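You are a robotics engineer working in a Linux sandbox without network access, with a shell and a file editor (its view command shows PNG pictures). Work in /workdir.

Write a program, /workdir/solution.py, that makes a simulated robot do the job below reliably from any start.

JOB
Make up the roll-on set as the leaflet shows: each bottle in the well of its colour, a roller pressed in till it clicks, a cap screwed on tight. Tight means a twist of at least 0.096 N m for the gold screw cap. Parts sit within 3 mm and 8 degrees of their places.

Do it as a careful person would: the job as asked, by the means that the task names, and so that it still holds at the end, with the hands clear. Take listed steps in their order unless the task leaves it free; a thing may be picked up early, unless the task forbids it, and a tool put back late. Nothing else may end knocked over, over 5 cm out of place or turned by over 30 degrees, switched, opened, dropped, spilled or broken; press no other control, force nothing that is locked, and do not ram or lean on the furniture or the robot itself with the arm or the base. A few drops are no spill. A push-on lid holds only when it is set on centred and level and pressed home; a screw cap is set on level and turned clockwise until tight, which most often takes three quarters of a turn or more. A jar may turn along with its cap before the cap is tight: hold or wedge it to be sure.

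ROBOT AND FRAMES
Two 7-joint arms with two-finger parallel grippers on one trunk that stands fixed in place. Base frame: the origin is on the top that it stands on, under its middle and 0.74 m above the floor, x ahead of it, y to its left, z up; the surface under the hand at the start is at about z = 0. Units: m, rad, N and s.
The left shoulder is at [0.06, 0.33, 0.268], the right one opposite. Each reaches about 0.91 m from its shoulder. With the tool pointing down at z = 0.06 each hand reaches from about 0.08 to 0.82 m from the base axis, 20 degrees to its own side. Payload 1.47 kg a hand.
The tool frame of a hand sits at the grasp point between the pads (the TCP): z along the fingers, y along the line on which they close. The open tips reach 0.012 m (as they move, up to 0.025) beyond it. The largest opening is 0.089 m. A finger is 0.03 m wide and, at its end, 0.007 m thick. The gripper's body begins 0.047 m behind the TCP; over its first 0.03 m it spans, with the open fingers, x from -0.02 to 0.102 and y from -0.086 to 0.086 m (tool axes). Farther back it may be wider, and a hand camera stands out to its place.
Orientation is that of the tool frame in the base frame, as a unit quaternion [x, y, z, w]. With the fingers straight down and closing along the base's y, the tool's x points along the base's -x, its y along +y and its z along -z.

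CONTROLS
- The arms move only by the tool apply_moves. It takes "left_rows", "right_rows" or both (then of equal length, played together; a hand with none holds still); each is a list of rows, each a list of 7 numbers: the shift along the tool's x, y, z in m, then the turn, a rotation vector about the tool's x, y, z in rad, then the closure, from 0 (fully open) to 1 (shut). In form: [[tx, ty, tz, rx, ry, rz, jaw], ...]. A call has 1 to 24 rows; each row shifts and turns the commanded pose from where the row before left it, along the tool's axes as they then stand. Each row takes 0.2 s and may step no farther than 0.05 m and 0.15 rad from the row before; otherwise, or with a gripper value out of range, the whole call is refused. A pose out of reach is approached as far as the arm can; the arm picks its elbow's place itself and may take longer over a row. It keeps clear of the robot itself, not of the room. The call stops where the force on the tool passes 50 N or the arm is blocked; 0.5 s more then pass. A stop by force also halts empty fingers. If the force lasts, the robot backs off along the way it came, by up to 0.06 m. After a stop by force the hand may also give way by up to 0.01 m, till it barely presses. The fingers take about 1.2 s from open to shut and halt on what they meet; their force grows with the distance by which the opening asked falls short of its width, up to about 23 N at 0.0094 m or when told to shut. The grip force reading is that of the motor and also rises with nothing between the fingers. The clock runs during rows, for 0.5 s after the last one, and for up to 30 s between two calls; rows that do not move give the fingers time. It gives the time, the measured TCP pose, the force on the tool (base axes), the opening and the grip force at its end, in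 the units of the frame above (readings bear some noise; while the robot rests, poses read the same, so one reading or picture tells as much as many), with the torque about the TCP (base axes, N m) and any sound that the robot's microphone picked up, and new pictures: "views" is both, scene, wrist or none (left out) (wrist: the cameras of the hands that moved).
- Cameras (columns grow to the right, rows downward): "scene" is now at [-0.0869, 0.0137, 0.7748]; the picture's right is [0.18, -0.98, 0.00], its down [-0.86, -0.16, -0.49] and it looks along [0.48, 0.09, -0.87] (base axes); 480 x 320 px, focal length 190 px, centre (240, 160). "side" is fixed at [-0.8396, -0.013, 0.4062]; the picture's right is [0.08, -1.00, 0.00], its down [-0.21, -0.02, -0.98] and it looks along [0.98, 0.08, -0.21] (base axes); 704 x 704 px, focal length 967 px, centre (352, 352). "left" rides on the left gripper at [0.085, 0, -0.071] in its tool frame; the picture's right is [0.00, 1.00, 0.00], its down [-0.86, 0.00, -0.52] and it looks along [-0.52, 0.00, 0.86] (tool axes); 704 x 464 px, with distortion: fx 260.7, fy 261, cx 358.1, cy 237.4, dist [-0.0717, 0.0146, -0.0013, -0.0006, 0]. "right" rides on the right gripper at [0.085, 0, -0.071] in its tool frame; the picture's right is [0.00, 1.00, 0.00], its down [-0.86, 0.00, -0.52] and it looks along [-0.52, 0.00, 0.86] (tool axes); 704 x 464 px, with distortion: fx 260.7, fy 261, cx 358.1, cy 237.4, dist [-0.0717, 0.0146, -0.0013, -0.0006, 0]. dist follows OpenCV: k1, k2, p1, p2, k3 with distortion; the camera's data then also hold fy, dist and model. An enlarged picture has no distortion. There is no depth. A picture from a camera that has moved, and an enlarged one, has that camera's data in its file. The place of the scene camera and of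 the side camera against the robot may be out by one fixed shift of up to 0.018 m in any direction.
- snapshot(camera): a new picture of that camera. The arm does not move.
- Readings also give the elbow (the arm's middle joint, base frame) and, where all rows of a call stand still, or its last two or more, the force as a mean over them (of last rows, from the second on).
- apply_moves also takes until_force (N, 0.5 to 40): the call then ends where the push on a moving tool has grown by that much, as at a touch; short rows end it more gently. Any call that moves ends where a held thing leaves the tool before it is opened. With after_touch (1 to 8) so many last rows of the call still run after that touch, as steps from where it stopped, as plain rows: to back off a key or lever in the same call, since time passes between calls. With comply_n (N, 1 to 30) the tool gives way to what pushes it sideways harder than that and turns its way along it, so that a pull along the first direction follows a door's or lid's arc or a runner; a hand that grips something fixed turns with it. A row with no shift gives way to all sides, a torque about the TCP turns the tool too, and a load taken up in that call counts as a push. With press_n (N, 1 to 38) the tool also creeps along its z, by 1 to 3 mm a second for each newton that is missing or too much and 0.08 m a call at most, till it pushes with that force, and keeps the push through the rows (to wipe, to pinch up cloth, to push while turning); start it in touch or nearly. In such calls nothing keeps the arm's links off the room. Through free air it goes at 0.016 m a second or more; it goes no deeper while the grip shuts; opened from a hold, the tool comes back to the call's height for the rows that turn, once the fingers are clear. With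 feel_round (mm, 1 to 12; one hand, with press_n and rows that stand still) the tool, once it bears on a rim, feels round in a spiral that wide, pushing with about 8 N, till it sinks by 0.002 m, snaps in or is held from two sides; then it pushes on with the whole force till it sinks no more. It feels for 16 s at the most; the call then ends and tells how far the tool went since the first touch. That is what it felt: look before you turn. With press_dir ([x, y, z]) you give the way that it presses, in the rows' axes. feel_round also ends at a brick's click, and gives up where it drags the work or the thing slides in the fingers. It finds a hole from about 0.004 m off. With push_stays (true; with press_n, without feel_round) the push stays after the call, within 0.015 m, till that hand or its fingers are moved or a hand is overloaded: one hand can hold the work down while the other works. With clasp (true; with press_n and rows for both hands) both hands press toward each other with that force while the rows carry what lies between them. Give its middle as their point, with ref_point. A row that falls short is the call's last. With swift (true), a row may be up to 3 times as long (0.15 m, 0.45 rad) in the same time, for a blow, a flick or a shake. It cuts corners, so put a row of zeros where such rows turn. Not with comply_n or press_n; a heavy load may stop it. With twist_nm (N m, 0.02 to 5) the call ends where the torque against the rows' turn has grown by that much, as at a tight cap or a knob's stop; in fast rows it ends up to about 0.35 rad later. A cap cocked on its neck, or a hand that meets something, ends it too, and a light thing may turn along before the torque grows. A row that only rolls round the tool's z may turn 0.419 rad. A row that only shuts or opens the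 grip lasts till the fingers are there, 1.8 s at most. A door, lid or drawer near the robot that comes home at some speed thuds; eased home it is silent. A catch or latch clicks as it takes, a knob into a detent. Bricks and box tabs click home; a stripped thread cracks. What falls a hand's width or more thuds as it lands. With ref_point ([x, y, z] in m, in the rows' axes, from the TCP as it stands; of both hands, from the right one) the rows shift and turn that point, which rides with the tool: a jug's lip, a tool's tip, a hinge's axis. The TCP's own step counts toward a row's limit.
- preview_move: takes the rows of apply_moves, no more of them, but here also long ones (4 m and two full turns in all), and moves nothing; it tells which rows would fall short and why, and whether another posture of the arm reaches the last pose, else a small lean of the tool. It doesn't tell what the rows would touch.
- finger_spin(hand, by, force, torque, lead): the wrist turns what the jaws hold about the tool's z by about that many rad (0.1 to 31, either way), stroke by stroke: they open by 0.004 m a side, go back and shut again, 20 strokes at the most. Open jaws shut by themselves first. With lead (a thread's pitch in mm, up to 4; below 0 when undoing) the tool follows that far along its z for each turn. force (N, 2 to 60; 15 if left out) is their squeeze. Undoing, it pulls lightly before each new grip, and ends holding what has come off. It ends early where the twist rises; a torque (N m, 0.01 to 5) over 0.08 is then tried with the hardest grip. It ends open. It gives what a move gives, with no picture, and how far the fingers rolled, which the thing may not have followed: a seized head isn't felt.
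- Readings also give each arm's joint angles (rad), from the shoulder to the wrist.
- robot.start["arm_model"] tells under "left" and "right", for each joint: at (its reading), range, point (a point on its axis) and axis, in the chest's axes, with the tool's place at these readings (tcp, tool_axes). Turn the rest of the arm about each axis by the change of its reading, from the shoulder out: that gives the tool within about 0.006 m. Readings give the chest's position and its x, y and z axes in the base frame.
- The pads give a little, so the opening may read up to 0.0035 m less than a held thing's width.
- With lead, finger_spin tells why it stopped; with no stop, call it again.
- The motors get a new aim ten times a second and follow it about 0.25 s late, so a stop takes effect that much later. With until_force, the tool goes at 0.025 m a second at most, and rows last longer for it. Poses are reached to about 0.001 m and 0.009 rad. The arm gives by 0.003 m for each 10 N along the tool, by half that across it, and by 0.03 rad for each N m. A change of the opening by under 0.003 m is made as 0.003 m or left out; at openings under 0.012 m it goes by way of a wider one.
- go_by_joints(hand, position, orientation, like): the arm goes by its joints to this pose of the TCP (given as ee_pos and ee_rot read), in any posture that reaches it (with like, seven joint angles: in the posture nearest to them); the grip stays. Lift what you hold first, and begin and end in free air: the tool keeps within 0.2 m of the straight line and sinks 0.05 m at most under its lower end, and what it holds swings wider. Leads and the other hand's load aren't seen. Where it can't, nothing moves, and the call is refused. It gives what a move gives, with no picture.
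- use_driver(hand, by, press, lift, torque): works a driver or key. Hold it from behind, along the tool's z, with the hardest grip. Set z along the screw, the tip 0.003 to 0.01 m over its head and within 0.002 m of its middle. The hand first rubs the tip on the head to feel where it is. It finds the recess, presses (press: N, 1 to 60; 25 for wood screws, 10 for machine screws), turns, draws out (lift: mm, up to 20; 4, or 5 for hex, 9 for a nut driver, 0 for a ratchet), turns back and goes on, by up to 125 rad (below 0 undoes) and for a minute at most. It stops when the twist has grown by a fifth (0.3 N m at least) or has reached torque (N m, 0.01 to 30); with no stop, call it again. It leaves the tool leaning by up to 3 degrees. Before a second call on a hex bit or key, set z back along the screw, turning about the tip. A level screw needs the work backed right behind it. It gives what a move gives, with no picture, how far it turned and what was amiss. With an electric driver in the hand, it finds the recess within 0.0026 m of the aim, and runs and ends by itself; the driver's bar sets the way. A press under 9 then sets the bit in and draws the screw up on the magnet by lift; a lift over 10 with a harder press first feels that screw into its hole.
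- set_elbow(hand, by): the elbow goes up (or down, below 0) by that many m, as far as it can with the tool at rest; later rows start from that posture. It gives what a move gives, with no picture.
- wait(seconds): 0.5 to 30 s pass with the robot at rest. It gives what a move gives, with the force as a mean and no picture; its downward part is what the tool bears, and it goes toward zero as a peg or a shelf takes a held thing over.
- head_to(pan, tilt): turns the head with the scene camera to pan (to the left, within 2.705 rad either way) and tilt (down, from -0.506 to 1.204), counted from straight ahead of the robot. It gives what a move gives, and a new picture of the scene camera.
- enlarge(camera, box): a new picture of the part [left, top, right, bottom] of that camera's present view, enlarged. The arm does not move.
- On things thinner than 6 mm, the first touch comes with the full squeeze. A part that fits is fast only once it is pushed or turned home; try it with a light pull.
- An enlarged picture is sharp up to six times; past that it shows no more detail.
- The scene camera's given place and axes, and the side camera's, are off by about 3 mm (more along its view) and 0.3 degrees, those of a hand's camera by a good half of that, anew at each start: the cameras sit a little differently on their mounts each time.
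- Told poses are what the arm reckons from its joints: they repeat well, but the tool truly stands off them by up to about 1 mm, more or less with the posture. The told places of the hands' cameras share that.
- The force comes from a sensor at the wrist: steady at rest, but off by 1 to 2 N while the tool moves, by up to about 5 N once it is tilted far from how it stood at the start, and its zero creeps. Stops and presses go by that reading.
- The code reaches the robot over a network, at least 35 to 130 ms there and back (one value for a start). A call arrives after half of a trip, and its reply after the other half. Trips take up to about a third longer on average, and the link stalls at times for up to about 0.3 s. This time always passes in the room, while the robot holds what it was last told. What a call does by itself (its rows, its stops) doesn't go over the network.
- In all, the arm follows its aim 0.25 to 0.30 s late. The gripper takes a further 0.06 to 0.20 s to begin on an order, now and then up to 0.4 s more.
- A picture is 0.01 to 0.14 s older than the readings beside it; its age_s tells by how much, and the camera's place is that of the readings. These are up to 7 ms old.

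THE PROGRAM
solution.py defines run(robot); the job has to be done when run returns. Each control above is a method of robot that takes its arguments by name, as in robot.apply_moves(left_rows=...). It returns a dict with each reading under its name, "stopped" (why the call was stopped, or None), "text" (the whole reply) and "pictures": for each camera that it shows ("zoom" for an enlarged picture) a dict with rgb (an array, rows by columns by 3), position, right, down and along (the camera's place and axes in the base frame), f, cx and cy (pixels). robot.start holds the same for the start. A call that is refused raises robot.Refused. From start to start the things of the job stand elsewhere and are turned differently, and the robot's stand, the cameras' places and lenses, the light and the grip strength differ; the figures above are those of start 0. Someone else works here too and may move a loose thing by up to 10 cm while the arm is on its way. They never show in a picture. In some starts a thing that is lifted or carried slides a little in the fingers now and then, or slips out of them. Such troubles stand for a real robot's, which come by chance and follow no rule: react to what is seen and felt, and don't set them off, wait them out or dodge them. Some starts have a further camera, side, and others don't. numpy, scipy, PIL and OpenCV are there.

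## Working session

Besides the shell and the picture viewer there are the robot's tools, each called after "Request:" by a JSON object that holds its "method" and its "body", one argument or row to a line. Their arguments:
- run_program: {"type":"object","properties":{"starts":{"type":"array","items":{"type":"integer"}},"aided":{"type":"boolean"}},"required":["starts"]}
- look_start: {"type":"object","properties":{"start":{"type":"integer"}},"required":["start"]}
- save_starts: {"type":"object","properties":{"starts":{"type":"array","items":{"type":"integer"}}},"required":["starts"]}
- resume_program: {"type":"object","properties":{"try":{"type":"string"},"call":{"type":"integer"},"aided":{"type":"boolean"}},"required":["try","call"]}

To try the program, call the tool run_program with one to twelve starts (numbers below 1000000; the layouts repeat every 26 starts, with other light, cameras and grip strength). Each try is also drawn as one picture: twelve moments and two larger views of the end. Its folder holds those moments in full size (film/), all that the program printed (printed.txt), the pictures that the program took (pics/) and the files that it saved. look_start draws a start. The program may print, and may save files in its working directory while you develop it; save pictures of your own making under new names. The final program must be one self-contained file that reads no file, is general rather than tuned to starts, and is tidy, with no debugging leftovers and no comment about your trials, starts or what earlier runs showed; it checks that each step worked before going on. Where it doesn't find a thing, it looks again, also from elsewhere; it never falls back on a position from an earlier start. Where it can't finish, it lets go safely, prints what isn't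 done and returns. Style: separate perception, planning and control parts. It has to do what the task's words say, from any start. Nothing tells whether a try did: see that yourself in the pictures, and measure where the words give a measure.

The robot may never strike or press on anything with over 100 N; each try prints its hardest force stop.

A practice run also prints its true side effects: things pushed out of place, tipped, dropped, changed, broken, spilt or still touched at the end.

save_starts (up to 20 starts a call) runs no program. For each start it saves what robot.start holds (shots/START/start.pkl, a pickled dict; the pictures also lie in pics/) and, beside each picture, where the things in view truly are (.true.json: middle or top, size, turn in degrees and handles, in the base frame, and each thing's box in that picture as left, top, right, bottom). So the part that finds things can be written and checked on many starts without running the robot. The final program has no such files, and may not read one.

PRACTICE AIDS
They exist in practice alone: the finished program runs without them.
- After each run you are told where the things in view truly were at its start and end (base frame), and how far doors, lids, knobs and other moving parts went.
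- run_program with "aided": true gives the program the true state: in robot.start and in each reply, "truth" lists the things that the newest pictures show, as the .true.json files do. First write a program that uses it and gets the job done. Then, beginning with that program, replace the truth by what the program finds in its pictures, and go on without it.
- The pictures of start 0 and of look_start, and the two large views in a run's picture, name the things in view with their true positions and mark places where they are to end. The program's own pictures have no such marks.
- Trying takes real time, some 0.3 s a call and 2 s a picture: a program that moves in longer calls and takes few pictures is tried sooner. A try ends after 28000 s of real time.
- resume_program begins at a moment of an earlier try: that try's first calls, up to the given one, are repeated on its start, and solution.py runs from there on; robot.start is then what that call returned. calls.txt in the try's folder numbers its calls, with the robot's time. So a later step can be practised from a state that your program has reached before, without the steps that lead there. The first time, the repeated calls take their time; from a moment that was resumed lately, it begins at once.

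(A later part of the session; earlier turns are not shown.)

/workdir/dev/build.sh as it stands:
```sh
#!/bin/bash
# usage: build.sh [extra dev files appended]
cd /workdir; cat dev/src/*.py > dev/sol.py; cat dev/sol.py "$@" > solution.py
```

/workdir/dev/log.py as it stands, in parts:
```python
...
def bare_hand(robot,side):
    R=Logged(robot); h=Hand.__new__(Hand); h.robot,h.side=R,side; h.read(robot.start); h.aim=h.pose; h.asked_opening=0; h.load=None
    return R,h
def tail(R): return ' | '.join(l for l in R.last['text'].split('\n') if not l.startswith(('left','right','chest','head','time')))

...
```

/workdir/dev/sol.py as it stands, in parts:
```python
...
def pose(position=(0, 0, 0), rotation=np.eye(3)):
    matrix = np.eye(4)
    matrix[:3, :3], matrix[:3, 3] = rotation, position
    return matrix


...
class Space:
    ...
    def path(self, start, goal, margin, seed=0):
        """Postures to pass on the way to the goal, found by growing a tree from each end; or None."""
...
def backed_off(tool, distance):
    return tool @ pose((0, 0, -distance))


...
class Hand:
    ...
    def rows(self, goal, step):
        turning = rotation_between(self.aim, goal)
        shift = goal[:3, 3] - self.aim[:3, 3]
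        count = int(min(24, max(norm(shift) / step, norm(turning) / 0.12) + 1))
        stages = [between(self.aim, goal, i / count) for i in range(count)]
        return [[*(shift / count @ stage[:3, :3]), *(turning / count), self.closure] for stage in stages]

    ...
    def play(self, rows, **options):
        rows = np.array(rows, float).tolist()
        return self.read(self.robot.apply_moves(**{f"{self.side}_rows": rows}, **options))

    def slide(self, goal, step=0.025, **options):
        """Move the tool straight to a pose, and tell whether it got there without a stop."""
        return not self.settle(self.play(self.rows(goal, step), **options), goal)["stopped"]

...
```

Request:
{"method": "run_program", "body": {
  "starts": [26,47,48,49,50,51,72,68,63,62,67,73],
  "aided": true
}}

```text
start 26: the program ran to its end; ended at 1090 s after 578 calls; force stops 0; side effects: none; picture: runs/039_start26/film.png
truly, at the start (base frame, m): purple roll-on bottle middle [0.515, 0.125, 0.014], turned -111.0 degrees; blue roll-on bottle middle [0.506, 0.377, 0.042], turned -155.0 degrees; green roll-on bottle middle [0.197, -0.107, 0.042], turned 68.0 degrees; red roll-on bottle middle [0.392, 0.03, 0.014], turned 139.0 degrees; roller ball insert middle [0.55, 0.215, 0.008], turned 30.0 degrees; roller ball insert middle [0.393, 0.312, 0.009], turned -177.0 degrees; roller ball insert middle [0.317, -0.034, 0.009], turned -140.0 degrees; roller ball insert middle [0.168, -0.159, 0.008], turned -6.0 degrees; gold screw cap middle [0.587, 0.378, 0.022], turned 45.0 degrees; gold screw cap middle [0.603, 0.307, 0.022], turned -43.0 degrees; gold screw cap middle [0.139, 0.074, 0.016], turned 107.0 degrees; gold screw cap middle [0.114,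 -0.066, 0.022], turned -118.0 degrees; roll-on set leaflet middle [0.556, -0.018, 0.133], turned -134.0 degrees; marble oil stand middle [0.339, 0.134, 0.024], turned -135.0 degrees; roll-on board middle [0.339, 0.134, 0.011], turned -135.0 degrees
truly, at the end (base frame, m): purple roll-on bottle middle [0.407, 0.202, 0.052], turned 133.0 degrees; blue roll-on bottle middle [0.362, 0.157, 0.052], turned 43.0 degrees; green roll-on bottle middle [0.317, 0.112, 0.052], turned -137.0 degrees; red roll-on bottle middle [0.272, 0.067, 0.052], turned 43.0 degrees; roller ball insert middle [0.317, 0.112, 0.088], turned -126.0 degrees; roller ball insert middle [0.362, 0.157, 0.088], turned -124.0 degrees; roller ball insert middle [0.272, 0.067, 0.088], turned 173.0 degrees; roller ball insert middle [0.407, 0.202, 0.088], turned 53.0 degrees; gold screw cap middle [0.272, 0.067, 0.09], turned -99.0 degrees; gold screw cap middle [0.317, 0.112, 0.09], turned -131.0 degrees; gold screw cap middle [0.362, 0.157, 0.09], turned 153.0 degrees; gold screw cap middle [0.407, 0.202, 0.09], turned -130.0 degrees; marble oil stand middle [0.34, 0.134, 0.024], turned -135.0 degrees; roll-on board middle [0.34, 0.134, 0.011], turned -135.0 degrees; roll-on set leaflet middle [0.556, -0.018, 0.133], turned -134.0 degrees
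#60 Setback: the right hand missed the red bottle
The set is made up.
refusals 13
real 1697 s

start 47: the program ran to its end; ended at 2468 s after 1604 calls; force stops 0; side effects: none; picture: runs/039_start47/film.png
truly, at the start (base frame, m): purple roll-on bottle middle [0.53, 0.168, 0.014], turned -107.0 degrees; blue roll-on bottle middle [0.552, 0.29, 0.042], turned -155.0 degrees; green roll-on bottle middle [0.098, 0.076, 0.014], turned -130.0 degrees; red roll-on bottle middle [0.254, -0.026, 0.042], turned -134.0 degrees; roller ball insert middle [0.4, 0.009, 0.009], turned 152.0 degrees; roller ball insert middle [0.472, 0.401, 0.009], turned 179.0 degrees; roller ball insert middle [0.318, -0.013, 0.009], turned -104.0 degrees; roller ball insert middle [0.164, -0.135, 0.017], turned 147.0 degrees; gold screw cap middle [0.4, 0.431, 0.013], turned 140.0 degrees; gold screw cap middle [0.645, 0.362, 0.013], turned 46.0 degrees; gold screw cap middle [0.085, -0.071, 0.025], turned -135.0 degrees; gold screw cap middle [0.106, -0.106, 0.022], turned -47.0 degrees; roll-on set leaflet middle [0.472, -0.067, 0.133], turned -135.0 degrees; marble oil stand middle [0.339, 0.134, 0.024], turned -135.0 degrees; roll-on board middle [0.339, 0.134, 0.011], turned -135.0 degrees
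truly, at the end (base frame, m): purple roll-on bottle middle [0.407, 0.202, 0.052], turned 133.0 degrees; blue roll-on bottle middle [0.362, 0.157, 0.052], turned -137.0 degrees; green roll-on bottle middle [0.317, 0.112, 0.052], turned 133.0 degrees; red roll-on bottle middle [0.272, 0.067, 0.052], turned -137.0 degrees; roller ball insert middle [0.407, 0.202, 0.088], turned -163.0 degrees; roller ball insert middle [0.317, 0.112, 0.088], turned 128.0 degrees; roller ball insert middle [0.362, 0.157, 0.088], turned 121.0 degrees; roller ball insert middle [0.272, 0.067, 0.088], turned 61.0 degrees; gold screw cap middle [0.362, 0.157, 0.09], turned -121.0 degrees; gold screw cap middle [0.407, 0.202, 0.09], turned 28.0 degrees; gold screw cap middle [0.272, 0.067, 0.09], turned -151.0 degrees; gold screw cap middle [0.317, 0.112, 0.09], turned -139.0 degrees; roll-on set leaflet middle [0.475, -0.069, 0.133], turned -136.0 degrees; marble oil stand middle [0.34, 0.134, 0.024], turned -135.0 degrees; roll-on board middle [0.34, 0.134, 0.011], turned -135.0 degrees
#865 Setback: no pale roller could be taken up
#1320 Setback: no pale roller could be taken up
#1375 Setback: the left hand missed the pale roller
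The set is made up.
refusals 19
real 3757 s

start 48: the program ran to its end; ended at 1246 s after 681 calls; force stops 0; side effects: none; picture: runs/039_start48/film.png
truly, at the start (base frame, m): purple roll-on bottle middle [0.434, 0.069, 0.014], turned -6.0 degrees; blue roll-on bottle middle [0.286, 0.256, 0.014], turned 153.0 degrees; green roll-on bottle middle [0.189, 0.162, 0.014], turned 87.0 degrees; red roll-on bottle middle [0.281, -0.076, 0.014], turned 90.0 degrees; roller ball insert middle [0.47, 0.131, 0.008], turned 2.0 degrees; roller ball insert middle [0.543, 0.359, 0.018], turned 126.0 degrees; roller ball insert middle [0.371, 0.026, 0.009], turned 45.0 degrees; roller ball insert middle [0.248, 0.181, 0.008], turned 89.0 degrees; gold screw cap middle [0.54, 0.419, 0.022], turned -49.0 degrees; gold screw cap middle [0.693, 0.3, 0.013], turned 154.0 degrees; gold screw cap middle [0.132, 0.056, 0.017], turned 115.0 degrees; gold screw cap middle [0.151, -0.075, 0.022], turned 149.0 degrees; roll-on set leaflet middle [0.459, -0.081, 0.133], turned -138.0 degrees; marble oil stand middle [0.339, 0.134, 0.024], turned -135.0 degrees; roll-on board middle [0.339, 0.134, 0.011], turned -135.0 degrees
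truly, at the end (base frame, m): purple roll-on bottle middle [0.408, 0.202, 0.052], turned 43.0 degrees; blue roll-on bottle middle [0.362, 0.157, 0.052], turned -137.0 degrees; green roll-on bottle middle [0.317, 0.112, 0.052], turned -137.0 degrees; red roll-on bottle middle [0.272, 0.067, 0.052], turned 133.0 degrees; roller ball insert middle [0.362, 0.157, 0.088], turned -155.0 degrees; roller ball insert middle [0.272, 0.067, 0.088], turned -116.0 degrees; roller ball insert middle [0.408, 0.202, 0.088], turned 31.0 degrees; roller ball insert middle [0.317, 0.112, 0.088], turned -81.0 degrees; gold screw cap middle [0.272, 0.067, 0.09], turned 23.0 degrees; gold screw cap middle [0.362, 0.157, 0.09], turned -45.0 degrees; gold screw cap middle [0.408, 0.202, 0.09], turned -135.0 degrees; gold screw cap middle [0.317, 0.112, 0.09], turned -141.0 degrees; roll-on set leaflet middle [0.459, -0.081, 0.133], turned -138.0 degrees; marble oil stand middle [0.34, 0.134, 0.024], turned -135.0 degrees; roll-on board middle [0.34, 0.134, 0.011], turned -135.0 degrees
#377 Setback: the gold cap left the left hand
#450 Setback: the gold cap left the left hand
The set is made up.
refusals 13
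real 1940 s

start 49: the program ran to its end; ended at 1022 s after 525 calls; force stops 0; side effects: none; picture: runs/039_start49/film.png
truly, at the start (base frame, m): purple roll-on bottle middle [0.496, 0.211, 0.042], turned -62.0 degrees; blue roll-on bottle middle [0.322, 0.314, 0.014], turned -148.0 degrees; green roll-on bottle middle [0.198, -0.182, 0.014], turned 20.0 degrees; red roll-on bottle middle [0.394, 0.008, 0.014], turned 144.0 degrees; roller ball insert middle [0.351, -0.011, 0.008], turned 1.0 degrees; roller ball insert middle [0.563, 0.465, 0.009], turned -148.0 degrees; roller ball insert middle [0.198, -0.02, 0.018], turned 90.0 degrees; gold screw cap middle [0.649, 0.252, 0.013], turned 110.0 degrees; gold screw cap middle [0.575, 0.365, 0.022], turned -23.0 degrees; gold screw cap middle [0.194, -0.084, 0.022], turned -56.0 degrees; gold screw cap middle [0.103, -0.059, 0.022], turned -157.0 degrees; roll-on set leaflet middle [0.513, -0.069, 0.133], turned -130.0 degrees; marble oil stand middle [0.339, 0.134, 0.024], turned -135.0 degrees; roll-on board middle [0.339, 0.134, 0.011], turned -135.0 degrees
truly, at the end (base frame, m): purple roll-on bottle middle [0.408, 0.202, 0.052], turned -47.0 degrees; blue roll-on bottle middle [0.362, 0.157, 0.052], turned 133.0 degrees; green roll-on bottle middle [0.317, 0.111, 0.052], turned 43.0 degrees; red roll-on bottle middle [0.272, 0.066, 0.052], turned 43.0 degrees; roller ball insert middle [0.272, 0.066, 0.088], turned -172.0 degrees; roller ball insert middle [0.362, 0.157, 0.088], turned 17.0 degrees; roller ball insert middle [0.317, 0.111, 0.088], turned -130.0 degrees; roller ball insert middle [0.408, 0.202, 0.088], turned 153.0 degrees; gold screw cap middle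 [0.317, 0.111, 0.09], turned -76.0 degrees; gold screw cap middle [0.362, 0.157, 0.09], turned 50.0 degrees; gold screw cap middle [0.272, 0.066, 0.09], turned 49.0 degrees; gold screw cap middle [0.408, 0.202, 0.09], turned -134.0 degrees; roll-on set leaflet middle [0.513, -0.069, 0.133], turned -130.0 degrees; marble oil stand middle [0.34, 0.134, 0.024], turned -135.0 degrees; roll-on board middle [0.34, 0.134, 0.011], turned -135.0 degrees
The set is made up.
refusals 28
real 1604 s

start 50: the simulator could not run this start; take another

start 51: the simulator could not run this start; take another

start 72: the program ran to its end; ended at 1799 s after 968 calls; force stops 0; side effects: none; picture: runs/039_start72/film.png
truly, at the start (base frame, m): purple roll-on bottle middle [0.293, -0.117, 0.033], turned 43.0 degrees; blue roll-on bottle middle [0.482, 0.262, 0.042], turned -133.0 degrees; green roll-on bottle middle [0.122, -0.187, 0.042], turned 34.0 degrees; red roll-on bottle middle [0.294, -0.167, 0.014], turned 55.0 degrees; roller ball insert middle [0.452, 0.029, 0.008], turned -9.0 degrees; roller ball insert middle [0.285, 0.152, 0.009], turned 22.0 degrees; roller ball insert middle [0.141, -0.078, 0.024], turned -135.0 degrees; gold screw cap middle [0.251, 0.267, 0.013], turned -37.0 degrees; gold screw cap middle [0.522, 0.391, 0.013], turned -117.0 degrees; gold screw cap middle [0.061, -0.196, 0.022], turned 8.0 degrees; gold screw cap middle [0.107, -0.253, 0.022], turned 134.0 degrees; marble oil stand middle [0.304, 0.028, 0.024], turned -135.0 degrees; roll-on board middle [0.304, 0.028, 0.011], turned -135.0 degrees; roll-on set leaflet middle [0.541, -0.086, 0.133], turned -141.0 degrees
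truly, at the end (base frame, m): purple roll-on bottle middle [0.372, 0.096, 0.052], turned 135.0 degrees; blue roll-on bottle middle [0.327, 0.051, 0.052], turned -137.0 degrees; green roll-on bottle middle [0.282, 0.006, 0.052], turned -47.0 degrees; red roll-on bottle middle [0.236, -0.04, 0.052], turned 133.0 degrees; roller ball insert middle [0.282, 0.006, 0.088], turned 54.0 degrees; roller ball insert middle [0.327, 0.051, 0.088], turned 165.0 degrees; roller ball insert middle [0.236, -0.04, 0.088], turned -119.0 degrees; roller ball insert middle [0.372, 0.096, 0.088], turned 130.0 degrees; gold screw cap middle [0.282, 0.006, 0.09], turned -170.0 degrees; gold screw cap middle [0.236, -0.04, 0.09], turned -4.0 degrees; gold screw cap middle [0.327, 0.051, 0.09], turned -87.0 degrees; gold screw cap middle [0.096, -0.261, 0.022], turned -128.0 degrees; roll-on set leaflet middle [0.541, -0.086, 0.133], turned -141.0 degrees; marble oil stand middle [0.304, 0.028, 0.024], turned -135.0 degrees; roll-on board middle [0.304, 0.028, 0.011], turned -135.0 degrees
#511 Setback: the right hand missed the gold cap
#607 Setback: the left hand missed the gold cap
#698 Setback: the right hand missed the gold cap
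#797 Setback: the left hand missed the gold cap
#913 Setback: the right hand missed the gold cap
Not done - purple: cap
refusals 26
real 2689 s

start 68: the program ran to its end; ended at 1074 s after 563 calls; force stops 0; side effects: none; picture: runs/039_start68/film.png
truly, at the start (base frame, m): purple roll-on bottle middle [0.432, 0.062, 0.014], turned 5.0 degrees; blue roll-on bottle middle [0.33, 0.292, 0.014], turned -127.0 degrees; green roll-on bottle middle [0.148, -0.065, 0.042], turned 175.0 degrees; red roll-on bottle middle [0.344, -0.024, 0.014], turned -163.0 degrees; roller ball insert middle [0.51, 0.166, 0.008], turned -72.0 degrees; roller ball insert middle [0.268, 0.191, 0.008], turned 172.0 degrees; roller ball insert middle [0.235, -0.047, 0.017], turned -26.0 degrees; roller ball insert middle [0.205, -0.074, 0.017], turned -72.0 degrees; gold screw cap middle [0.591, 0.313, 0.022], turned -163.0 degrees; gold screw cap middle [0.68, 0.43, 0.013], turned -147.0 degrees; gold screw cap middle [0.151, 0.076, 0.017], turned -154.0 degrees; marble oil stand middle [0.339, 0.134, 0.024], turned -135.0 degrees; roll-on board middle [0.339, 0.134, 0.011], turned -135.0 degrees; roll-on set leaflet middle [0.47, -0.078, 0.133], turned -133.0 degrees
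truly, at the end (base frame, m): purple roll-on bottle middle [0.408, 0.202, 0.052], turned 43.0 degrees; blue roll-on bottle middle [0.362, 0.157, 0.052], turned -47.0 degrees; green roll-on bottle middle [0.317, 0.112, 0.052], turned 43.0 degrees; red roll-on bottle middle [0.272, 0.067, 0.052], turned 133.0 degrees; roller ball insert middle [0.408, 0.202, 0.088], turned 65.0 degrees; roller ball insert middle [0.362, 0.157, 0.088], turned 166.0 degrees; roller ball insert middle [0.317, 0.112, 0.088], turned 54.0 degrees; gold screw cap middle [0.317, 0.112, 0.09], turned 44.0 degrees; gold screw cap middle [0.272, 0.067, 0.09], turned 75.0 degrees; gold screw cap middle [0.362, 0.157, 0.09], turned 167.0 degrees; gold screw cap middle [0.408, 0.202, 0.09], turned -59.0 degrees; roll-on set leaflet middle [0.47, -0.078, 0.133], turned -133.0 degrees; marble oil stand middle [0.34, 0.134, 0.024], turned -135.0 degrees; roll-on board middle [0.34, 0.134, 0.011], turned -135.0 degrees
The set is made up.
refusals 42
real 1678 s

start 63: the program ran to its end; ended at 1198 s after 661 calls; force stops 0; side effects: none; picture: runs/039_start63/film.png
truly, at the start (base frame, m): purple roll-on bottle middle [0.523, 0.161, 0.033], turned 72.0 degrees; blue roll-on bottle middle [0.19, 0.166, 0.014], turned 76.0 degrees; green roll-on bottle middle [0.19, -0.035, 0.042], turned 128.0 degrees; red roll-on bottle middle [0.325, 0.021, 0.042], turned -19.0 degrees; roller ball insert middle [0.445, 0.297, 0.024], turned -135.0 degrees; roller ball insert middle [0.354, 0.238, 0.017], turned 63.0 degrees; roller ball insert middle [0.42, 0.09, 0.008], turned 166.0 degrees; roller ball insert middle [0.139, -0.104, 0.017], turned 120.0 degrees; gold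 screw cap middle [0.657, 0.462, 0.013], turned 64.0 degrees; gold screw cap middle [0.57, 0.344, 0.022], turned 82.0 degrees; gold screw cap middle [0.066, -0.118, 0.018], turned -135.0 degrees; gold screw cap middle [0.105, -0.048, 0.022], turned -157.0 degrees; roll-on set leaflet middle [0.51, -0.018, 0.133], turned -132.0 degrees; marble oil stand middle [0.339, 0.134, 0.024], turned -135.0 degrees; roll-on board middle [0.339, 0.134, 0.011], turned -135.0 degrees
truly, at the end (base frame, m): purple roll-on bottle middle [0.408, 0.202, 0.052], turned 133.0 degrees; blue roll-on bottle middle [0.362, 0.157, 0.052], turned 133.0 degrees; green roll-on bottle middle [0.317, 0.112, 0.052], turned -137.0 degrees; red roll-on bottle middle [0.272, 0.066, 0.052], turned 43.0 degrees; roller ball insert middle [0.272, 0.066, 0.088], turned 86.0 degrees; roller ball insert middle [0.362, 0.157, 0.088], turned -121.0 degrees; roller ball insert middle [0.408, 0.202, 0.088], turned -123.0 degrees; roller ball insert middle [0.317, 0.112, 0.088], turned -125.0 degrees; gold screw cap middle [0.317, 0.112, 0.09], turned 173.0 degrees; gold screw cap middle [0.272, 0.066, 0.09], turned 136.0 degrees; gold screw cap middle [0.408, 0.202, 0.09], turned -134.0 degrees; gold screw cap middle [0.362, 0.157, 0.09], turned 47.0 degrees; roll-on set leaflet middle [0.513, -0.02, 0.133], turned -132.0 degrees; marble oil stand middle [0.34, 0.134, 0.024], turned -135.0 degrees; roll-on board middle [0.34, 0.134, 0.011], turned -135.0 degrees
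#280 Setback: the right hand missed the pale roller
#319 Setback: the left hand missed the pale roller
#357 Setback: the left hand missed the pale roller
#430 Setback: the left hand missed the gold cap
The set is made up.
refusals 20
real 1852 s

start 62: the program ran to its end; ended at 972 s after 488 calls; force stops 0; side effects: none; picture: runs/039_start62/film.png
truly, at the start (base frame, m): purple roll-on bottle middle [0.465, 0.247, 0.042], turned 112.0 degrees; blue roll-on bottle middle [0.529, 0.317, 0.042], turned 165.0 degrees; green roll-on bottle middle [0.236, 0.22, 0.014], turned 32.0 degrees; red roll-on bottle middle [0.294, -0.068, 0.014], turned 8.0 degrees; roller ball insert middle [0.512, 0.176, 0.008], turned 103.0 degrees; roller ball insert middle [0.425, 0.343, 0.008], turned 81.0 degrees; roller ball insert middle [0.351, 0.023, 0.008], turned -107.0 degrees; roller ball insert middle [0.202, -0.133, 0.009], turned -122.0 degrees; gold screw cap middle [0.692, 0.386, 0.013], turned -164.0 degrees; gold screw cap middle [0.542, 0.408, 0.022], turned -156.0 degrees; gold screw cap middle [0.115, -0.168, 0.018], turned 174.0 degrees; gold screw cap middle [0.104, -0.065, 0.022], turned 8.0 degrees; roll-on set leaflet middle [0.475, -0.068, 0.133], turned -136.0 degrees; marble oil stand middle [0.339, 0.134, 0.024], turned -135.0 degrees; roll-on board middle [0.339, 0.134, 0.011], turned -135.0 degrees
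truly, at the end (base frame, m): purple roll-on bottle middle [0.408, 0.202, 0.052], turned 133.0 degrees; blue roll-on bottle middle [0.362, 0.157, 0.052], turned -47.0 degrees; green roll-on bottle middle [0.317, 0.112, 0.052], turned 43.0 degrees; red roll-on bottle middle [0.272, 0.066, 0.052], turned 133.0 degrees; roller ball insert middle [0.362, 0.157, 0.088], turned -126.0 degrees; roller ball insert middle [0.408, 0.202, 0.088], turned -115.0 degrees; roller ball insert middle [0.317, 0.112, 0.088], turned -13.0 degrees; roller ball insert middle [0.272, 0.066, 0.088], turned 139.0 degrees; gold screw cap middle [0.317, 0.112, 0.09], turned -29.0 degrees; gold screw cap middle [0.272, 0.066, 0.09], turned -106.0 degrees; gold screw cap middle [0.408, 0.202, 0.09], turned 136.0 degrees; gold screw cap middle [0.362, 0.157, 0.09], turned -103.0 degrees; roll-on set leaflet middle [0.475, -0.068, 0.133], turned -136.0 degrees; marble oil stand middle [0.34, 0.134, 0.024], turned -135.0 degrees; roll-on board middle [0.34, 0.134, 0.011], turned -135.0 degrees
#414 Setback: the gold cap left the right hand
The set is made up.
refusals 15
real 1521 s

start 67: the program ran to its end; ended at 1945 s after 896 calls; force stops 0; side effects: none; picture: runs/039_start67/film.png
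truly, at the start (base frame, m): purple roll-on bottle middle [0.414, -0.02, 0.03], turned -55.0 degrees; blue roll-on bottle middle [0.393, 0.308, 0.014], turned -36.0 degrees; green roll-on bottle middle [0.131, 0.011, 0.014], turned -4.0 degrees; red roll-on bottle middle [0.292, -0.137, 0.033], turned 45.0 degrees; roller ball insert middle [0.523, 0.169, 0.018], turned 101.0 degrees; roller ball insert middle [0.612, 0.24, 0.018], turned 106.0 degrees; roller ball insert middle [0.341, -0.064, 0.008], turned -44.0 degrees; roller ball insert middle [0.196, 0.044, 0.008], turned 63.0 degrees; gold screw cap middle [0.57, 0.198, 0.022], turned -135.0 degrees; gold screw cap middle [0.54, 0.387, 0.013], turned 148.0 degrees; gold screw cap middle [0.129, -0.143, 0.022], turned -19.0 degrees; gold screw cap middle [0.055, -0.201, 0.016], turned -134.0 degrees; roll-on set leaflet middle [0.518, -0.071, 0.133], turned -138.0 degrees; marble oil stand middle [0.339, 0.064, 0.024], turned -135.0 degrees; roll-on board middle [0.339, 0.064, 0.011], turned -135.0 degrees
truly, at the end (base frame, m): purple roll-on bottle middle [0.408, 0.131, 0.052], turned 43.0 degrees; blue roll-on bottle middle [0.362, 0.086, 0.052], turned -137.0 degrees; green roll-on bottle middle [0.317, 0.041, 0.052], turned 133.0 degrees; red roll-on bottle middle [0.272, -0.004, 0.052], turned 133.0 degrees; roller ball insert middle [0.317, 0.041, 0.088], turned 27.0 degrees; roller ball insert middle [0.272, -0.004, 0.088], turned 25.0 degrees; roller ball insert middle [0.408, 0.131, 0.088], turned 28.0 degrees; roller ball insert middle [0.362, 0.086, 0.088], turned 63.0 degrees; gold screw cap middle [0.272, -0.004, 0.09], turned 45.0 degrees; gold screw cap middle [0.317, 0.041, 0.09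], turned 44.0 degrees; gold screw cap middle [0.362, 0.086, 0.09], turned 45.0 degrees; gold screw cap middle [0.408, 0.131, 0.09], turned 165.0 degrees; marble oil stand middle [0.34, 0.063, 0.024], turned -135.0 degrees; roll-on board middle [0.34, 0.064, 0.011], turned -135.0 degrees; roll-on set leaflet middle [0.531, -0.075, 0.133], turned -135.0 degrees
#638 Setback: no gold cap could be taken up
The set is made up.
refusals 91
real 2995 s

start 73: the program ran to its end; ended at 1862 s after 1065 calls; force stops 0; side effects: none; picture: runs/039_start73/film.png
truly, at the start (base frame, m): purple roll-on bottle middle [0.53, 0.168, 0.014], turned -107.0 degrees; blue roll-on bottle middle [0.552, 0.29, 0.042], turned -155.0 degrees; green roll-on bottle middle [0.098, 0.076, 0.014], turned -130.0 degrees; red roll-on bottle middle [0.254, -0.026, 0.042], turned -134.0 degrees; roller ball insert middle [0.4, 0.009, 0.009], turned 152.0 degrees; roller ball insert middle [0.472, 0.401, 0.009], turned 179.0 degrees; roller ball insert middle [0.318, -0.013, 0.009], turned -104.0 degrees; roller ball insert middle [0.164, -0.135, 0.017], turned 147.0 degrees; gold screw cap middle [0.4, 0.431, 0.013], turned 140.0 degrees; gold screw cap middle [0.645, 0.362, 0.013], turned 46.0 degrees; gold screw cap middle [0.085, -0.071, 0.025], turned -135.0 degrees; gold screw cap middle [0.106, -0.106, 0.022], turned -47.0 degrees; roll-on set leaflet middle [0.472, -0.067, 0.133], turned -135.0 degrees; marble oil stand middle [0.339, 0.134, 0.024], turned -135.0 degrees; roll-on board middle [0.339, 0.134, 0.011], turned -135.0 degrees
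truly, at the end (base frame, m): purple roll-on bottle middle [0.408, 0.202, 0.052], turned 133.0 degrees; blue roll-on bottle middle [0.362, 0.157, 0.052], turned -137.0 degrees; green roll-on bottle middle [0.317, 0.112, 0.052], turned 133.0 degrees; red roll-on bottle middle [0.272, 0.066, 0.052], turned -137.0 degrees; roller ball insert middle [0.408, 0.202, 0.088], turned 57.0 degrees; roller ball insert middle [0.317, 0.112, 0.088], turned -63.0 degrees; roller ball insert middle [0.362, 0.157, 0.088], turned -36.0 degrees; roller ball insert middle [0.272, 0.066, 0.088], turned -95.0 degrees; gold screw cap middle [0.272, 0.066, 0.09], turned -88.0 degrees; gold screw cap middle [0.408, 0.202, 0.09], turned -119.0 degrees; gold screw cap middle [0.362, 0.157, 0.09], turned 117.0 degrees; gold screw cap middle [0.317, 0.112, 0.09], turned -138.0 degrees; roll-on set leaflet middle [0.479, -0.072, 0.133], turned -135.0 degrees; marble oil stand middle [0.34, 0.134, 0.024], turned -135.0 degrees; roll-on board middle [0.34, 0.134, 0.011], turned -135.0 degrees
#700 Setback: no pale roller could be taken up
The set is made up.
refusals 12
real 2930 s
```

```bash
cd /workdir; grep -v -E "refused|checkpoint|press |lined|twist|held " runs/039_start72/events.txt | awk -F'[# ]' '$2>=480' | cut -c1-175 | head -70
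```

```text
#498 t936 r1457    spin 12.549 [ 0.2  0.8 -8.9]
#503 t942 r1467 STEP screw_cap blue
#503 t942 r1478  pick gold cap right shift [ 0.106 -0.253  0.022] tilt 90 flat 1 cost 5.9 open 44 pitch 90 lean 30 back 0.08 
#511 t963 r1498   MISSED 0.0439
#511 t963 r1498 SETBACK the right hand missed the gold cap ['attempt', 'screw_cap', 'set_in', 'fetch', 'take_up']
#538 t986 r1543 surveyed [('gold', [0.06, -0.197, 0.022], 90, 1), ('gold', [0.095, -0.262, 0.022], 90, 1)]
#538 t986 r1543 STEP screw_cap blue
#538 t986 r1588  pick gold cap right push [ 0.06  -0.197  0.022] tilt 90 flat 1 cost 7.5 open 0 pitch 117 lean 35 back 0.08 [-0.018  0.018  0.   ]
#558 t1045 r1648 surveyed [('gold', [0.056, -0.182, 0.022], 90, 1), ('gold', [0.095, -0.262, 0.022], 90, 1)]
#558 t1045 r1649  pick gold cap right pass [ 0.056 -0.182  0.022] tilt 90 flat 1 cost 3.3 open 38 pitch 105 lean 15 back 0.08 
#566 t1063 r1665   taken 0.0257
#593 t1163 r1843    spin 12.374 [-0.7  0.4 -6.6]
#598 t1168 r1852 STEP screw_cap purple
#598 t1168 r1856  pick gold cap left shift [ 0.095 -0.262  0.022] tilt 90 flat 1 cost 7.8 open 44 pitch 90 lean 45 back 0.08 
#607 t1184 r1871   MISSED 0.0439
#607 t1184 r1871 SETBACK the left hand missed the gold cap ['attempt', 'screw_cap', 'set_in', 'fetch', 'take_up']
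#632 t1207 r1913 surveyed [('pale', [-0.036, 0.336, 0.014], 82, 0), ('gold', [0.094, -0.262, 0.022], 90, 1)]
#632 t1207 r1913 STEP screw_cap purple
#632 t1207 r1918  pick gold cap right push [ 0.094 -0.262  0.022] tilt 90 flat 1 cost 8.9 open 0 pitch 95 lean 35 back 0.08 [-0.069  0.04   0.   ]
#650 t1239 r1961 surveyed [('gold', [0.095, -0.262, 0.022], 90, 1)]
#650 t1239 r1968  pick gold cap left push [ 0.095 -0.262  0.022] tilt 90 flat 1 cost 9.1 open 0 pitch 85 lean 47 back 0.08 [-0.049  0.049  0.   ]
#670 t1281 r2018 surveyed [('gold', [0.094, -0.262, 0.022], 90, 1)]
#670 t1281 r2024  pick gold cap right push [ 0.094 -0.262  0.022] tilt 90 flat 1 cost 9.3 open 0 pitch 103 lean 35 back 0.08 [ 0.063 -0.017  0.   ]
#688 t1318 r2070 surveyed [('gold', [0.095, -0.262, 0.022], 90, 1)]
#688 t1318 r2076  pick gold cap right shift [ 0.095 -0.262  0.022] tilt 90 flat 1 cost 9.6 open 44 pitch 90 lean 30 back 0.08 
#698 t1343 r2104   MISSED 0.0439
#698 t1343 r2104 SETBACK the right hand missed the gold cap ['attempt', 'screw_cap', 'set_in', 'fetch', 'take_up']
#725 t1373 r2151 surveyed [('gold', [0.094, -0.262, 0.022], 90, 1)]
#725 t1373 r2151 STEP screw_cap purple
#725 t1373 r2159  pick gold cap right push [ 0.094 -0.262  0.022] tilt 90 flat 1 cost 10.1 open 0 pitch 85 lean 47 back 0.08 [-0.049  0.049  0.   ]
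#744 t1417 r2213 surveyed [('gold', [0.094, -0.262, 0.022], 90, 1)]
#744 t1417 r2220  pick gold cap left push [ 0.094 -0.262  0.022] tilt 90 flat 1 cost 10.1 open 0 pitch 103 lean 35 back 0.16 [ 0.063 -0.017  0.   ]
#768 t1472 r2274 surveyed [('gold', [0.094, -0.262, 0.022], 90, 1)]
#768 t1472 r2284  pick gold cap left push [ 0.094 -0.262  0.022] tilt 90 flat 1 cost 10.3 open 0 pitch 85 lean 47 back 0.16 [-0.049  0.049  0.   ]
#788 t1520 r2336 surveyed [('gold', [0.094, -0.262, 0.022], 90, 1)]
#788 t1520 r2341  pick gold cap left shift [ 0.094 -0.262  0.022] tilt 90 flat 1 cost 10.8 open 44 pitch 90 lean 45 back 0.08 
#797 t1542 r2359   MISSED 0.0437
#797 t1542 r2359 SETBACK the left hand missed the gold cap ['attempt', 'screw_cap', 'set_in', 'fetch', 'take_up']
#822 t1565 r2398 surveyed [('gold', [0.094, -0.262, 0.022], 90, 1)]
#822 t1565 r2398 STEP screw_cap purple
#822 t1565 r2406  pick gold cap left push [ 0.094 -0.262  0.022] tilt 90 flat 1 cost 10.9 open 0 pitch 107 lean 47 back 0.16 [ 0.063 -0.017  0.   ]
#845 t1614 r2461 surveyed [('gold', [0.094, -0.262, 0.022], 90, 1)]
#845 t1614 r2468  pick gold cap right push [ 0.094 -0.262  0.022] tilt 90 flat 1 cost 11.4 open 0 pitch 85 lean 47 back 0.08 [-0.049  0.049  0.   ]
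#864 t1652 r2516 surveyed [('gold', [0.095, -0.262, 0.022], 90, 1)]
#864 t1652 r2522  pick gold cap left push [ 0.095 -0.262  0.022] tilt 90 flat 1 cost 12.1 open 0 pitch 85 lean 47 back 0.08 [-0.049  0.049  0.   ]
#884 t1694 r2567 surveyed [('gold', [0.094, -0.262, 0.022], 90, 1)]
#884 t1694 r2574  pick gold cap right push [ 0.094 -0.262  0.022] tilt 90 flat 1 cost 12.3 open 0 pitch 103 lean 35 back 0.08 [ 0.063 -0.017  0.   ]
#902 t1731 r2612 surveyed [('gold', [0.095, -0.262, 0.022], 90, 1)]
#902 t1731 r2618  pick gold cap right shift [ 0.095 -0.262  0.022] tilt 90 flat 1 cost 12.5 open 44 pitch 90 lean 30 back 0.08 
#913 t1756 r2636   MISSED 0.0439
#913 t1756 r2636 SETBACK the right hand missed the gold cap ['attempt', 'screw_cap', 'set_in', 'fetch', 'take_up']
#940 t1786 r2680 surveyed [('gold', [0.094, -0.262, 0.022], 90, 1)]
#942 t1799 r2689 END
```

```bash
cd /workdir; grep -E " pick |SETBACK|NOT AS|taken" runs/039_start73/events.txt | awk -F'[# ]' '$2>=200 && $2<=900' | cut -c1-175 | head -60; ls runs | tail -14 | tr '\n' ' '
```

```text
#212 t315 r560  pick pale roller right push [ 0.318 -0.013  0.009] tilt 100 flat 1 cost 8.8 open 0 pitch 112 lean 20 back 0.08 [0.03  0.017 0.   ]
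#234 t357 r622  pick pale roller left push [0.33  0.001 0.009] tilt 100 flat 1 cost 9.0 open 0 pitch 100 lean 0 back 0.08 [-0.02  -0.035  0.   ]
#256 t404 r683  pick pale roller left pass [ 0.321 -0.013  0.009] tilt 100 flat 1 cost 2.8 open 22 pitch 90 lean 18 back 0.08 
#263 t422 r703   taken 0.0112
#292 t469 r789  pick pale roller right push [0.4   0.009 0.009] tilt 70 flat 0 cost 10.3 open 0 pitch 70 lean 0 back 0.08 [-0.048 -0.028  0.   ]
#363 t534 r940   NOT AS THOUGHT gone
#378 t574 r990  pick pale roller left push [0.4   0.008 0.008] tilt 68 flat 0 cost 10.5 open 0 pitch 68 lean 0 back 0.08 [-0.052 -0.03   0.   ]
#449 t644 r1140   NOT AS THOUGHT gone
#461 t678 r1180  pick pale roller right push [0.399 0.008 0.008] tilt 69 flat 0 cost 11.0 open 0 pitch 69 lean 0 back 0.08 [0.018 0.018 0.   ]
#529 t746 r1317   NOT AS THOUGHT gone
#540 t780 r1359  pick pale roller right push [0.4   0.008 0.007] tilt 69 flat 0 cost 11.2 open 0 pitch 66 lean 20 back 0.08 [0.018 0.018 0.   ]
#558 t813 r1403  pick pale roller left push [0.407 0.017 0.009] tilt 100 flat 1 cost 11.1 open 0 pitch 90 lean 20 back 0.08 [-0.043 -0.025  0.   ]
#578 t852 r1454  pick pale roller right push [0.406 0.017 0.009] tilt 100 flat 1 cost 11.1 open 0 pitch 90 lean 20 back 0.08 [-0.043 -0.025  0.   ]
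#598 t888 r1504  pick pale roller left push [0.402 0.011 0.007] tilt 67 flat 0 cost 14.8 open 0 pitch 67 lean 0 back 0.08 [0.018 0.018 0.   ]
#652 t963 r1617   NOT AS THOUGHT flipped
#652 t963 r1619  pick pale roller left push [0.402 0.011 0.009] tilt 69 flat 0 cost 11.5 open 0 pitch 63 lean 20 back 0.08 [0.018 0.018 0.   ]
#671 t999 r1664  pick pale roller left push [0.407 0.017 0.009] tilt 100 flat 1 cost 12.0 open 0 pitch 79 lean 25 back 0.08 [-0.048 -0.028  0.   ]
#692 t1033 r1712  pick pale roller left push [0.407 0.018 0.009] tilt 100 flat 1 cost 12.0 open 0 pitch 55 lean 47 back 0.08 [-0.039  0.01   0.   ]
#700 t1053 r1734 SETBACK no pale roller could be taken up ['attempt', 'press_roller', 'set_in', 'fetch']
#730 t1083 r1789  pick pale roller right push [0.407 0.017 0.009] tilt 100 flat 1 cost 11.7 open 0 pitch 76 lean 25 back 0.08 [0.025 0.043 0.   ]
#750 t1120 r1839  pick pale roller left push [0.408 0.019 0.009] tilt 100 flat 1 cost 11.8 open 0 pitch 76 lean 25 back 0.08 [0.025 0.043 0.   ]
#771 t1158 r1894  pick pale roller right push [0.414 0.032 0.009] tilt 100 flat 1 cost 10.6 open 0 pitch 79 lean 25 back 0.08 [0.   0.04 0.  ]
#793 t1198 r1955  pick pale roller left push [0.415 0.034 0.009] tilt 100 flat 1 cost 10.0 open 0 pitch 120 lean 20 back 0.08 [-0.018  0.018  0.   ]
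#815 t1238 r2013  pick pale roller right push [0.415 0.034 0.009] tilt 100 flat 1 cost 10.2 open 0 pitch 120 lean 20 back 0.08 [-0.018  0.018  0.   ]
#836 t1273 r2060  pick pale roller left push [0.415 0.034 0.009] tilt 100 flat 1 cost 10.2 open 0 pitch 120 lean 20 back 0.08 [-0.018  0.018  0.   ]
#858 t1313 r2116  pick pale roller right push [0.415 0.034 0.009] tilt 100 flat 1 cost 10.4 open 0 pitch 120 lean 20 back 0.08 [-0.018  0.018  0.   ]
#879 t1350 r2164  pick pale roller left pass [0.406 0.045 0.009] tilt 100 flat 1 cost 1.4 open 27 pitch 90 lean 10 back 0.08 
#886 t1366 r2182   taken 0.0112
038_start43 038_start44 038_start45 038_start46 039_start26 039_start47 039_start48 039_start49 039_start62 039_start63 039_start67 039_start68 039_start72 039_start73 
```

```bash
cd /workdir; awk '($1>=506 && $1<=511) || ($1>=603 && $1<=606) || ($1>=636 && $1<=642) || ($1>=656 && $1<=661)' runs/039_start72/trace.txt | sed -E 's/\] \[[^]]*\] \[/] [/' | cut -c1-230; python3 - <<'E'
import glob,os,json
d='/workdir/runs/039_start72'
calls=[l.split() for l in open(d+'/calls.txt') if l[0].isdigit()]
pics=sorted([f for f in glob.glob(d+'/pics/*.png') if '/000_' not in f],key=lambda f:int(os.path.basename(f).split('_')[0]))
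pc=[c for c in calls if c[3] in('enlarge','snapshot','head_to')]
print(len(pics),len(pc))
E
```

```text
507 956.2 apply_moves right {'right_rows': [0.0002, 0.0018, 0.03, 0.0072, 0.0, 0.0128, 2, 0.5]} -> [0.1334, -0.2303, 0.0829] [-1.0, -0.3, 0.3] 0.0444 
508 958.4 apply_moves right {'right_rows': [-0.0, -0.0, 0.05, 0.0, 0.0, 0.0, 3, 0.5], 'until_force': 4} -> [0.12, -0.242, 0.0517] [-0.7, -0.3, 0.2] 0.0444 
509 960.1 apply_moves right {'right_rows': [0.0, 0.0, 0.0, 0.0, 0.0, 0.0, 1, 1.0]} -> [0.1198, -0.2421, 0.0515] [-0.5, -0.4, 0.3] 0.0 stopped in row 1 (right hand): the held thing left the tool; the commanded pose is now the measu
510 961.7 apply_moves right {'right_rows': [0.0, 0.0, 0.0, 0.0, 0.0, 0.0, 1, 0.5]} -> [0.12, -0.242, 0.0516] [-0.5, -0.4, 0.3] 0.0439 
511 962.9 apply_moves right {'right_rows': [-0.0003, -0.0, -0.0655, 0.0029, 0.0022, 0.0023, 3, 0.5]} -> [0.1438, -0.2205, 0.1084] [-0.5, -1.0, 0.1] 0.0439 
603 1177.8 apply_moves left {'left_rows': [0.0022, 0.0009, 0.0282, -0.0072, 0.0, -0.008, 2, 0.5]} -> [0.1231, -0.2284, 0.0794] [-0.5, 0.2, 0.2] 0.0444 
604 1179.1 apply_moves left {'left_rows': [-0.0, 0.0, 0.05, 0.0, 0.0, 0.0, 2, 0.5], 'until_force': 4} -> [0.1152, -0.2383, 0.0657] [-0.6, 0.4, 0.7] 0.0444 
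605 1181.0 apply_moves left {'left_rows': [0.0, 0.0, 0.0, 0.0, 0.0, 0.0, 1, 1.0]} -> [0.1153, -0.238, 0.0662] [-0.5, 0.4, 0.4] 0.0 
606 1182.6 apply_moves left {'left_rows': [0.0, 0.0, 0.0, 0.0, 0.0, 0.0, 1, 0.5]} -> [0.1153, -0.238, 0.0662] [-0.5, 0.4, 0.2] 0.0439 
636 1219.3 apply_moves right {'right_rows': [0.0001, 0.0011, 0.04, -0.0002, -0.0001, 0.0009, 2, 1.0]} -> [0.1374, -0.2502, 0.0887] [-0.3, -0.4, 0.3] 0.0 
637 1220.4 apply_moves right {'right_rows': [0.0, 0.0, 0.04, 0.0, 0.0, 0.0, 2, 1.0], 'until_force': 3} -> [0.1337, -0.2565, 0.0792] [-0.4, 0.1, 0.2] 0.0 
638 1221.6 apply_moves right {'right_rows': [-0.0002, -0.08, 0.0001, 0.0, 0.0, 0.0, 24, 1.0], 'until_force': 5} -> [0.131, -0.2543, 0.0793] [-0.5, 0.0, -0.2] 0.0 
639 1223.0 apply_moves right {'right_rows': [0.0, 0.003, -0.08, 0.0, 0.0, 0.0, 4, 1.0]} -> [0.156, -0.2162, 0.1447] [-0.4, -0.5, -0.3] 0.0 
640 1224.6 apply_moves right {'right_rows': [0.0, 0.0, 0.0, 0.0, 0.0, 0.0, 1, 0.55]} -> [0.156, -0.2162, 0.1446] [-0.5, -0.5, -0.2] 0.0401 
641 1228.7 go_by_joints left {'position': [0.413, 0.202, 0.32], 'like': [0.333, -0.35, 0.013, 2.128, 0.005, 1.364, 2.702]} -> [0.4134, 0.2015, 0.3197] [-0.4, 0.1, 0.6] 0.0559 
656 1257.8 apply_moves left {'left_rows': [-0.0, 0.0, 0.04, 0.0, 0.0, 0.0, 2, 1.0], 'until_force': 3} -> [0.1433, -0.2582, 0.0742] [-0.2, 0.1, 0.5] 0.0 
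657 1263.2 apply_moves left {'left_rows': [0.0005, -0.07, -0.0004, 0.0, 0.0, 0.0, 24, 1.0], 'until_force': 5} -> [0.0934, -0.2094, 0.0743] [-0.5, -0.2, 0.3] 0.0 
658 1264.6 apply_moves left {'left_rows': [-0.0, 0.003, -0.08, 0.0, 0.0, 0.0, 4, 1.0]} -> [0.1361, -0.1692, 0.1282] [-0.6, -0.1, 0.3] 0.0 
659 1266.0 apply_moves left {'left_rows': [0.0, 0.0, 0.0, 0.0, 0.0, 0.0, 1, 0.55]} -> [0.1361, -0.1694, 0.1282] [-0.5, 0.0, 0.5] 0.0401 
660 1267.0 go_by_joints left {'position': [0.135, -0.169, 0.178], 'like': [0.928, 0.058, 0.261, 2.299, 1.166, 0.803, 1.115]} -> [0.1349, -0.1691, 0.1777] [-0.6, -0.2, 0.3] 0.0401 
661 1269.5 go_by_joints left {'position': [0.413, 0.202, 0.32], 'like': [0.189, -0.353, 0.133, 2.127, 0.047, 1.365, 2.662]} -> [0.4132, 0.2024, 0.3201] [-0.6, 0.2, 0.8] 0.0401 
331 331
```

```bash
cd /workdir; grep -E " pick gold|lay down|taken|MISSED" runs/038_start46/events.txt | tail -12 | cut -c1-170; cat > dev/e11.py <<'E'
def run(robot):
    R,h=bare_hand(robot,'right')
    rep=h.play(h.rows(h.pose@pose((0,0,0.05)),0.025)); print(tail(R)); print({k:v for k,v in rep.items() if not k.startswith(('left','right','pict','text'))})
    h.aim=h.pose; h.slide(backed_off(h.pose,0.06))
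    rep=robot.preview_move(right_rows=[[0,0,0.1,0,0,0,0.5]]); print(rep['text'][:600]); print({k:v for k,v in rep.items() if not k.startswith(('left','right','pict','text'))})
E
dev/build.sh dev/log.py dev/e11.py
```

```text
#539 t896 r1412  pick gold cap left pass [0.522 0.391 0.013] tilt 90 flat 1 cost 1.5 open 38 pitch 90 lean 0 back 0.08 
#545 t906 r1422   taken 0.0252
#572 t1005 r1582  pick gold cap left pass [0.251 0.267 0.013] tilt 90 flat 1 cost 2.1 open 38 pitch 90 lean 0 back 0.08 
#578 t1014 r1594  pick gold cap left pass [0.251 0.267 0.013] tilt 90 flat 1 cost 2.2 open 38 pitch 90 lean 0 back 0.08 
#584 t1025 r1607   taken 0.0252
#611 t1122 r1792  pick gold cap right pass [ 0.061 -0.196  0.022] tilt 90 flat 1 cost 3.9 open 38 pitch 90 lean 15 back 0.08 
#620 t1146 r1825   taken 0.0252
#653 t1251 r2035  pick gold cap right shift [ 0.107 -0.253  0.022] tilt 90 flat 1 cost 6.2 open 44 pitch 90 lean 30 back 0.08 
#659 t1264 r2051   taken 0.0319
#660 t1266 r2053  lay down gold cap
#679 t1295 r2111  pick gold cap left pass [0.226 0.164 0.013] tilt 90 flat 1 cost 2.2 open 38 pitch 90 lean 0 back 0.08 
#685 t1307 r2123   taken 0.0252
```

Request:
{"method": "resume_program", "body": {
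  "try": "039_start72",
  "call": 507
}}

```text
start 72: the program ran to its end; ended at 963 s after 3 calls; force stops 0; side effects: none; picture: runs/040_start72/film.png
truly, at the start (base frame, m): purple roll-on bottle middle [0.293, -0.117, 0.033], turned 43.0 degrees; blue roll-on bottle middle [0.482, 0.262, 0.042], turned -133.0 degrees; green roll-on bottle middle [0.122, -0.187, 0.042], turned 34.0 degrees; red roll-on bottle middle [0.294, -0.167, 0.014], turned 55.0 degrees; roller ball insert middle [0.452, 0.029, 0.008], turned -9.0 degrees; roller ball insert middle [0.285, 0.152, 0.009], turned 22.0 degrees; roller ball insert middle [0.141, -0.078, 0.024], turned -135.0 degrees; gold screw cap middle [0.251, 0.267, 0.013], turned -37.0 degrees; gold screw cap middle [0.522, 0.391, 0.013], turned -117.0 degrees; gold screw cap middle [0.061, -0.196, 0.022], turned 8.0 degrees; gold screw cap middle [0.107, -0.253, 0.022], turned 134.0 degrees; marble oil stand middle [0.304, 0.028, 0.024], turned -135.0 degrees; roll-on board middle [0.304, 0.028, 0.011], turned -135.0 degrees; roll-on set leaflet middle [0.541, -0.086, 0.133], turned -141.0 degrees
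truly, at the end (base frame, m): purple roll-on bottle middle [0.372, 0.096, 0.052], turned 135.0 degrees; blue roll-on bottle middle [0.327, 0.051, 0.052], turned -135.0 degrees; green roll-on bottle middle [0.282, 0.006, 0.052], turned -47.0 degrees; red roll-on bottle middle [0.236, -0.04, 0.052], turned 133.0 degrees; roller ball insert middle [0.282, 0.006, 0.088], turned 57.0 degrees; roller ball insert middle [0.327, 0.051, 0.088], turned 169.0 degrees; roller ball insert middle [0.236, -0.04, 0.088], turned -120.0 degrees; gold screw cap middle [0.282, 0.006, 0.09], turned -169.0 degrees; gold screw cap middle [0.236, -0.04, 0.09], turned -9.0 degrees; gold screw cap middle [0.061, -0.196, 0.022], turned 8.0 degrees; gold screw cap middle [0.105, -0.253, 0.022], turned -136.0 degrees; marble oil stand middle [0.304, 0.028, 0.024], turned -135.0 degrees; roll-on board middle [0.304, 0.028, 0.011], turned -135.0 degrees; roll-on set leaflet middle [0.541, -0.086, 0.133], turned -141.0 degrees

{'stopped': None, 'time': 962.2, 'chest position': [-0.0001, 0.0001, 0.2681], 'chest axes': [[1.0, 0.0, 0.0], [0.0, 1.0, 0.0], [0.0, 0.0, 1.0]], 'head pan, tilt': [1.211, 1.133]}
every row is in reach
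{'stopped': None, 'every row is in reach': ''}
```

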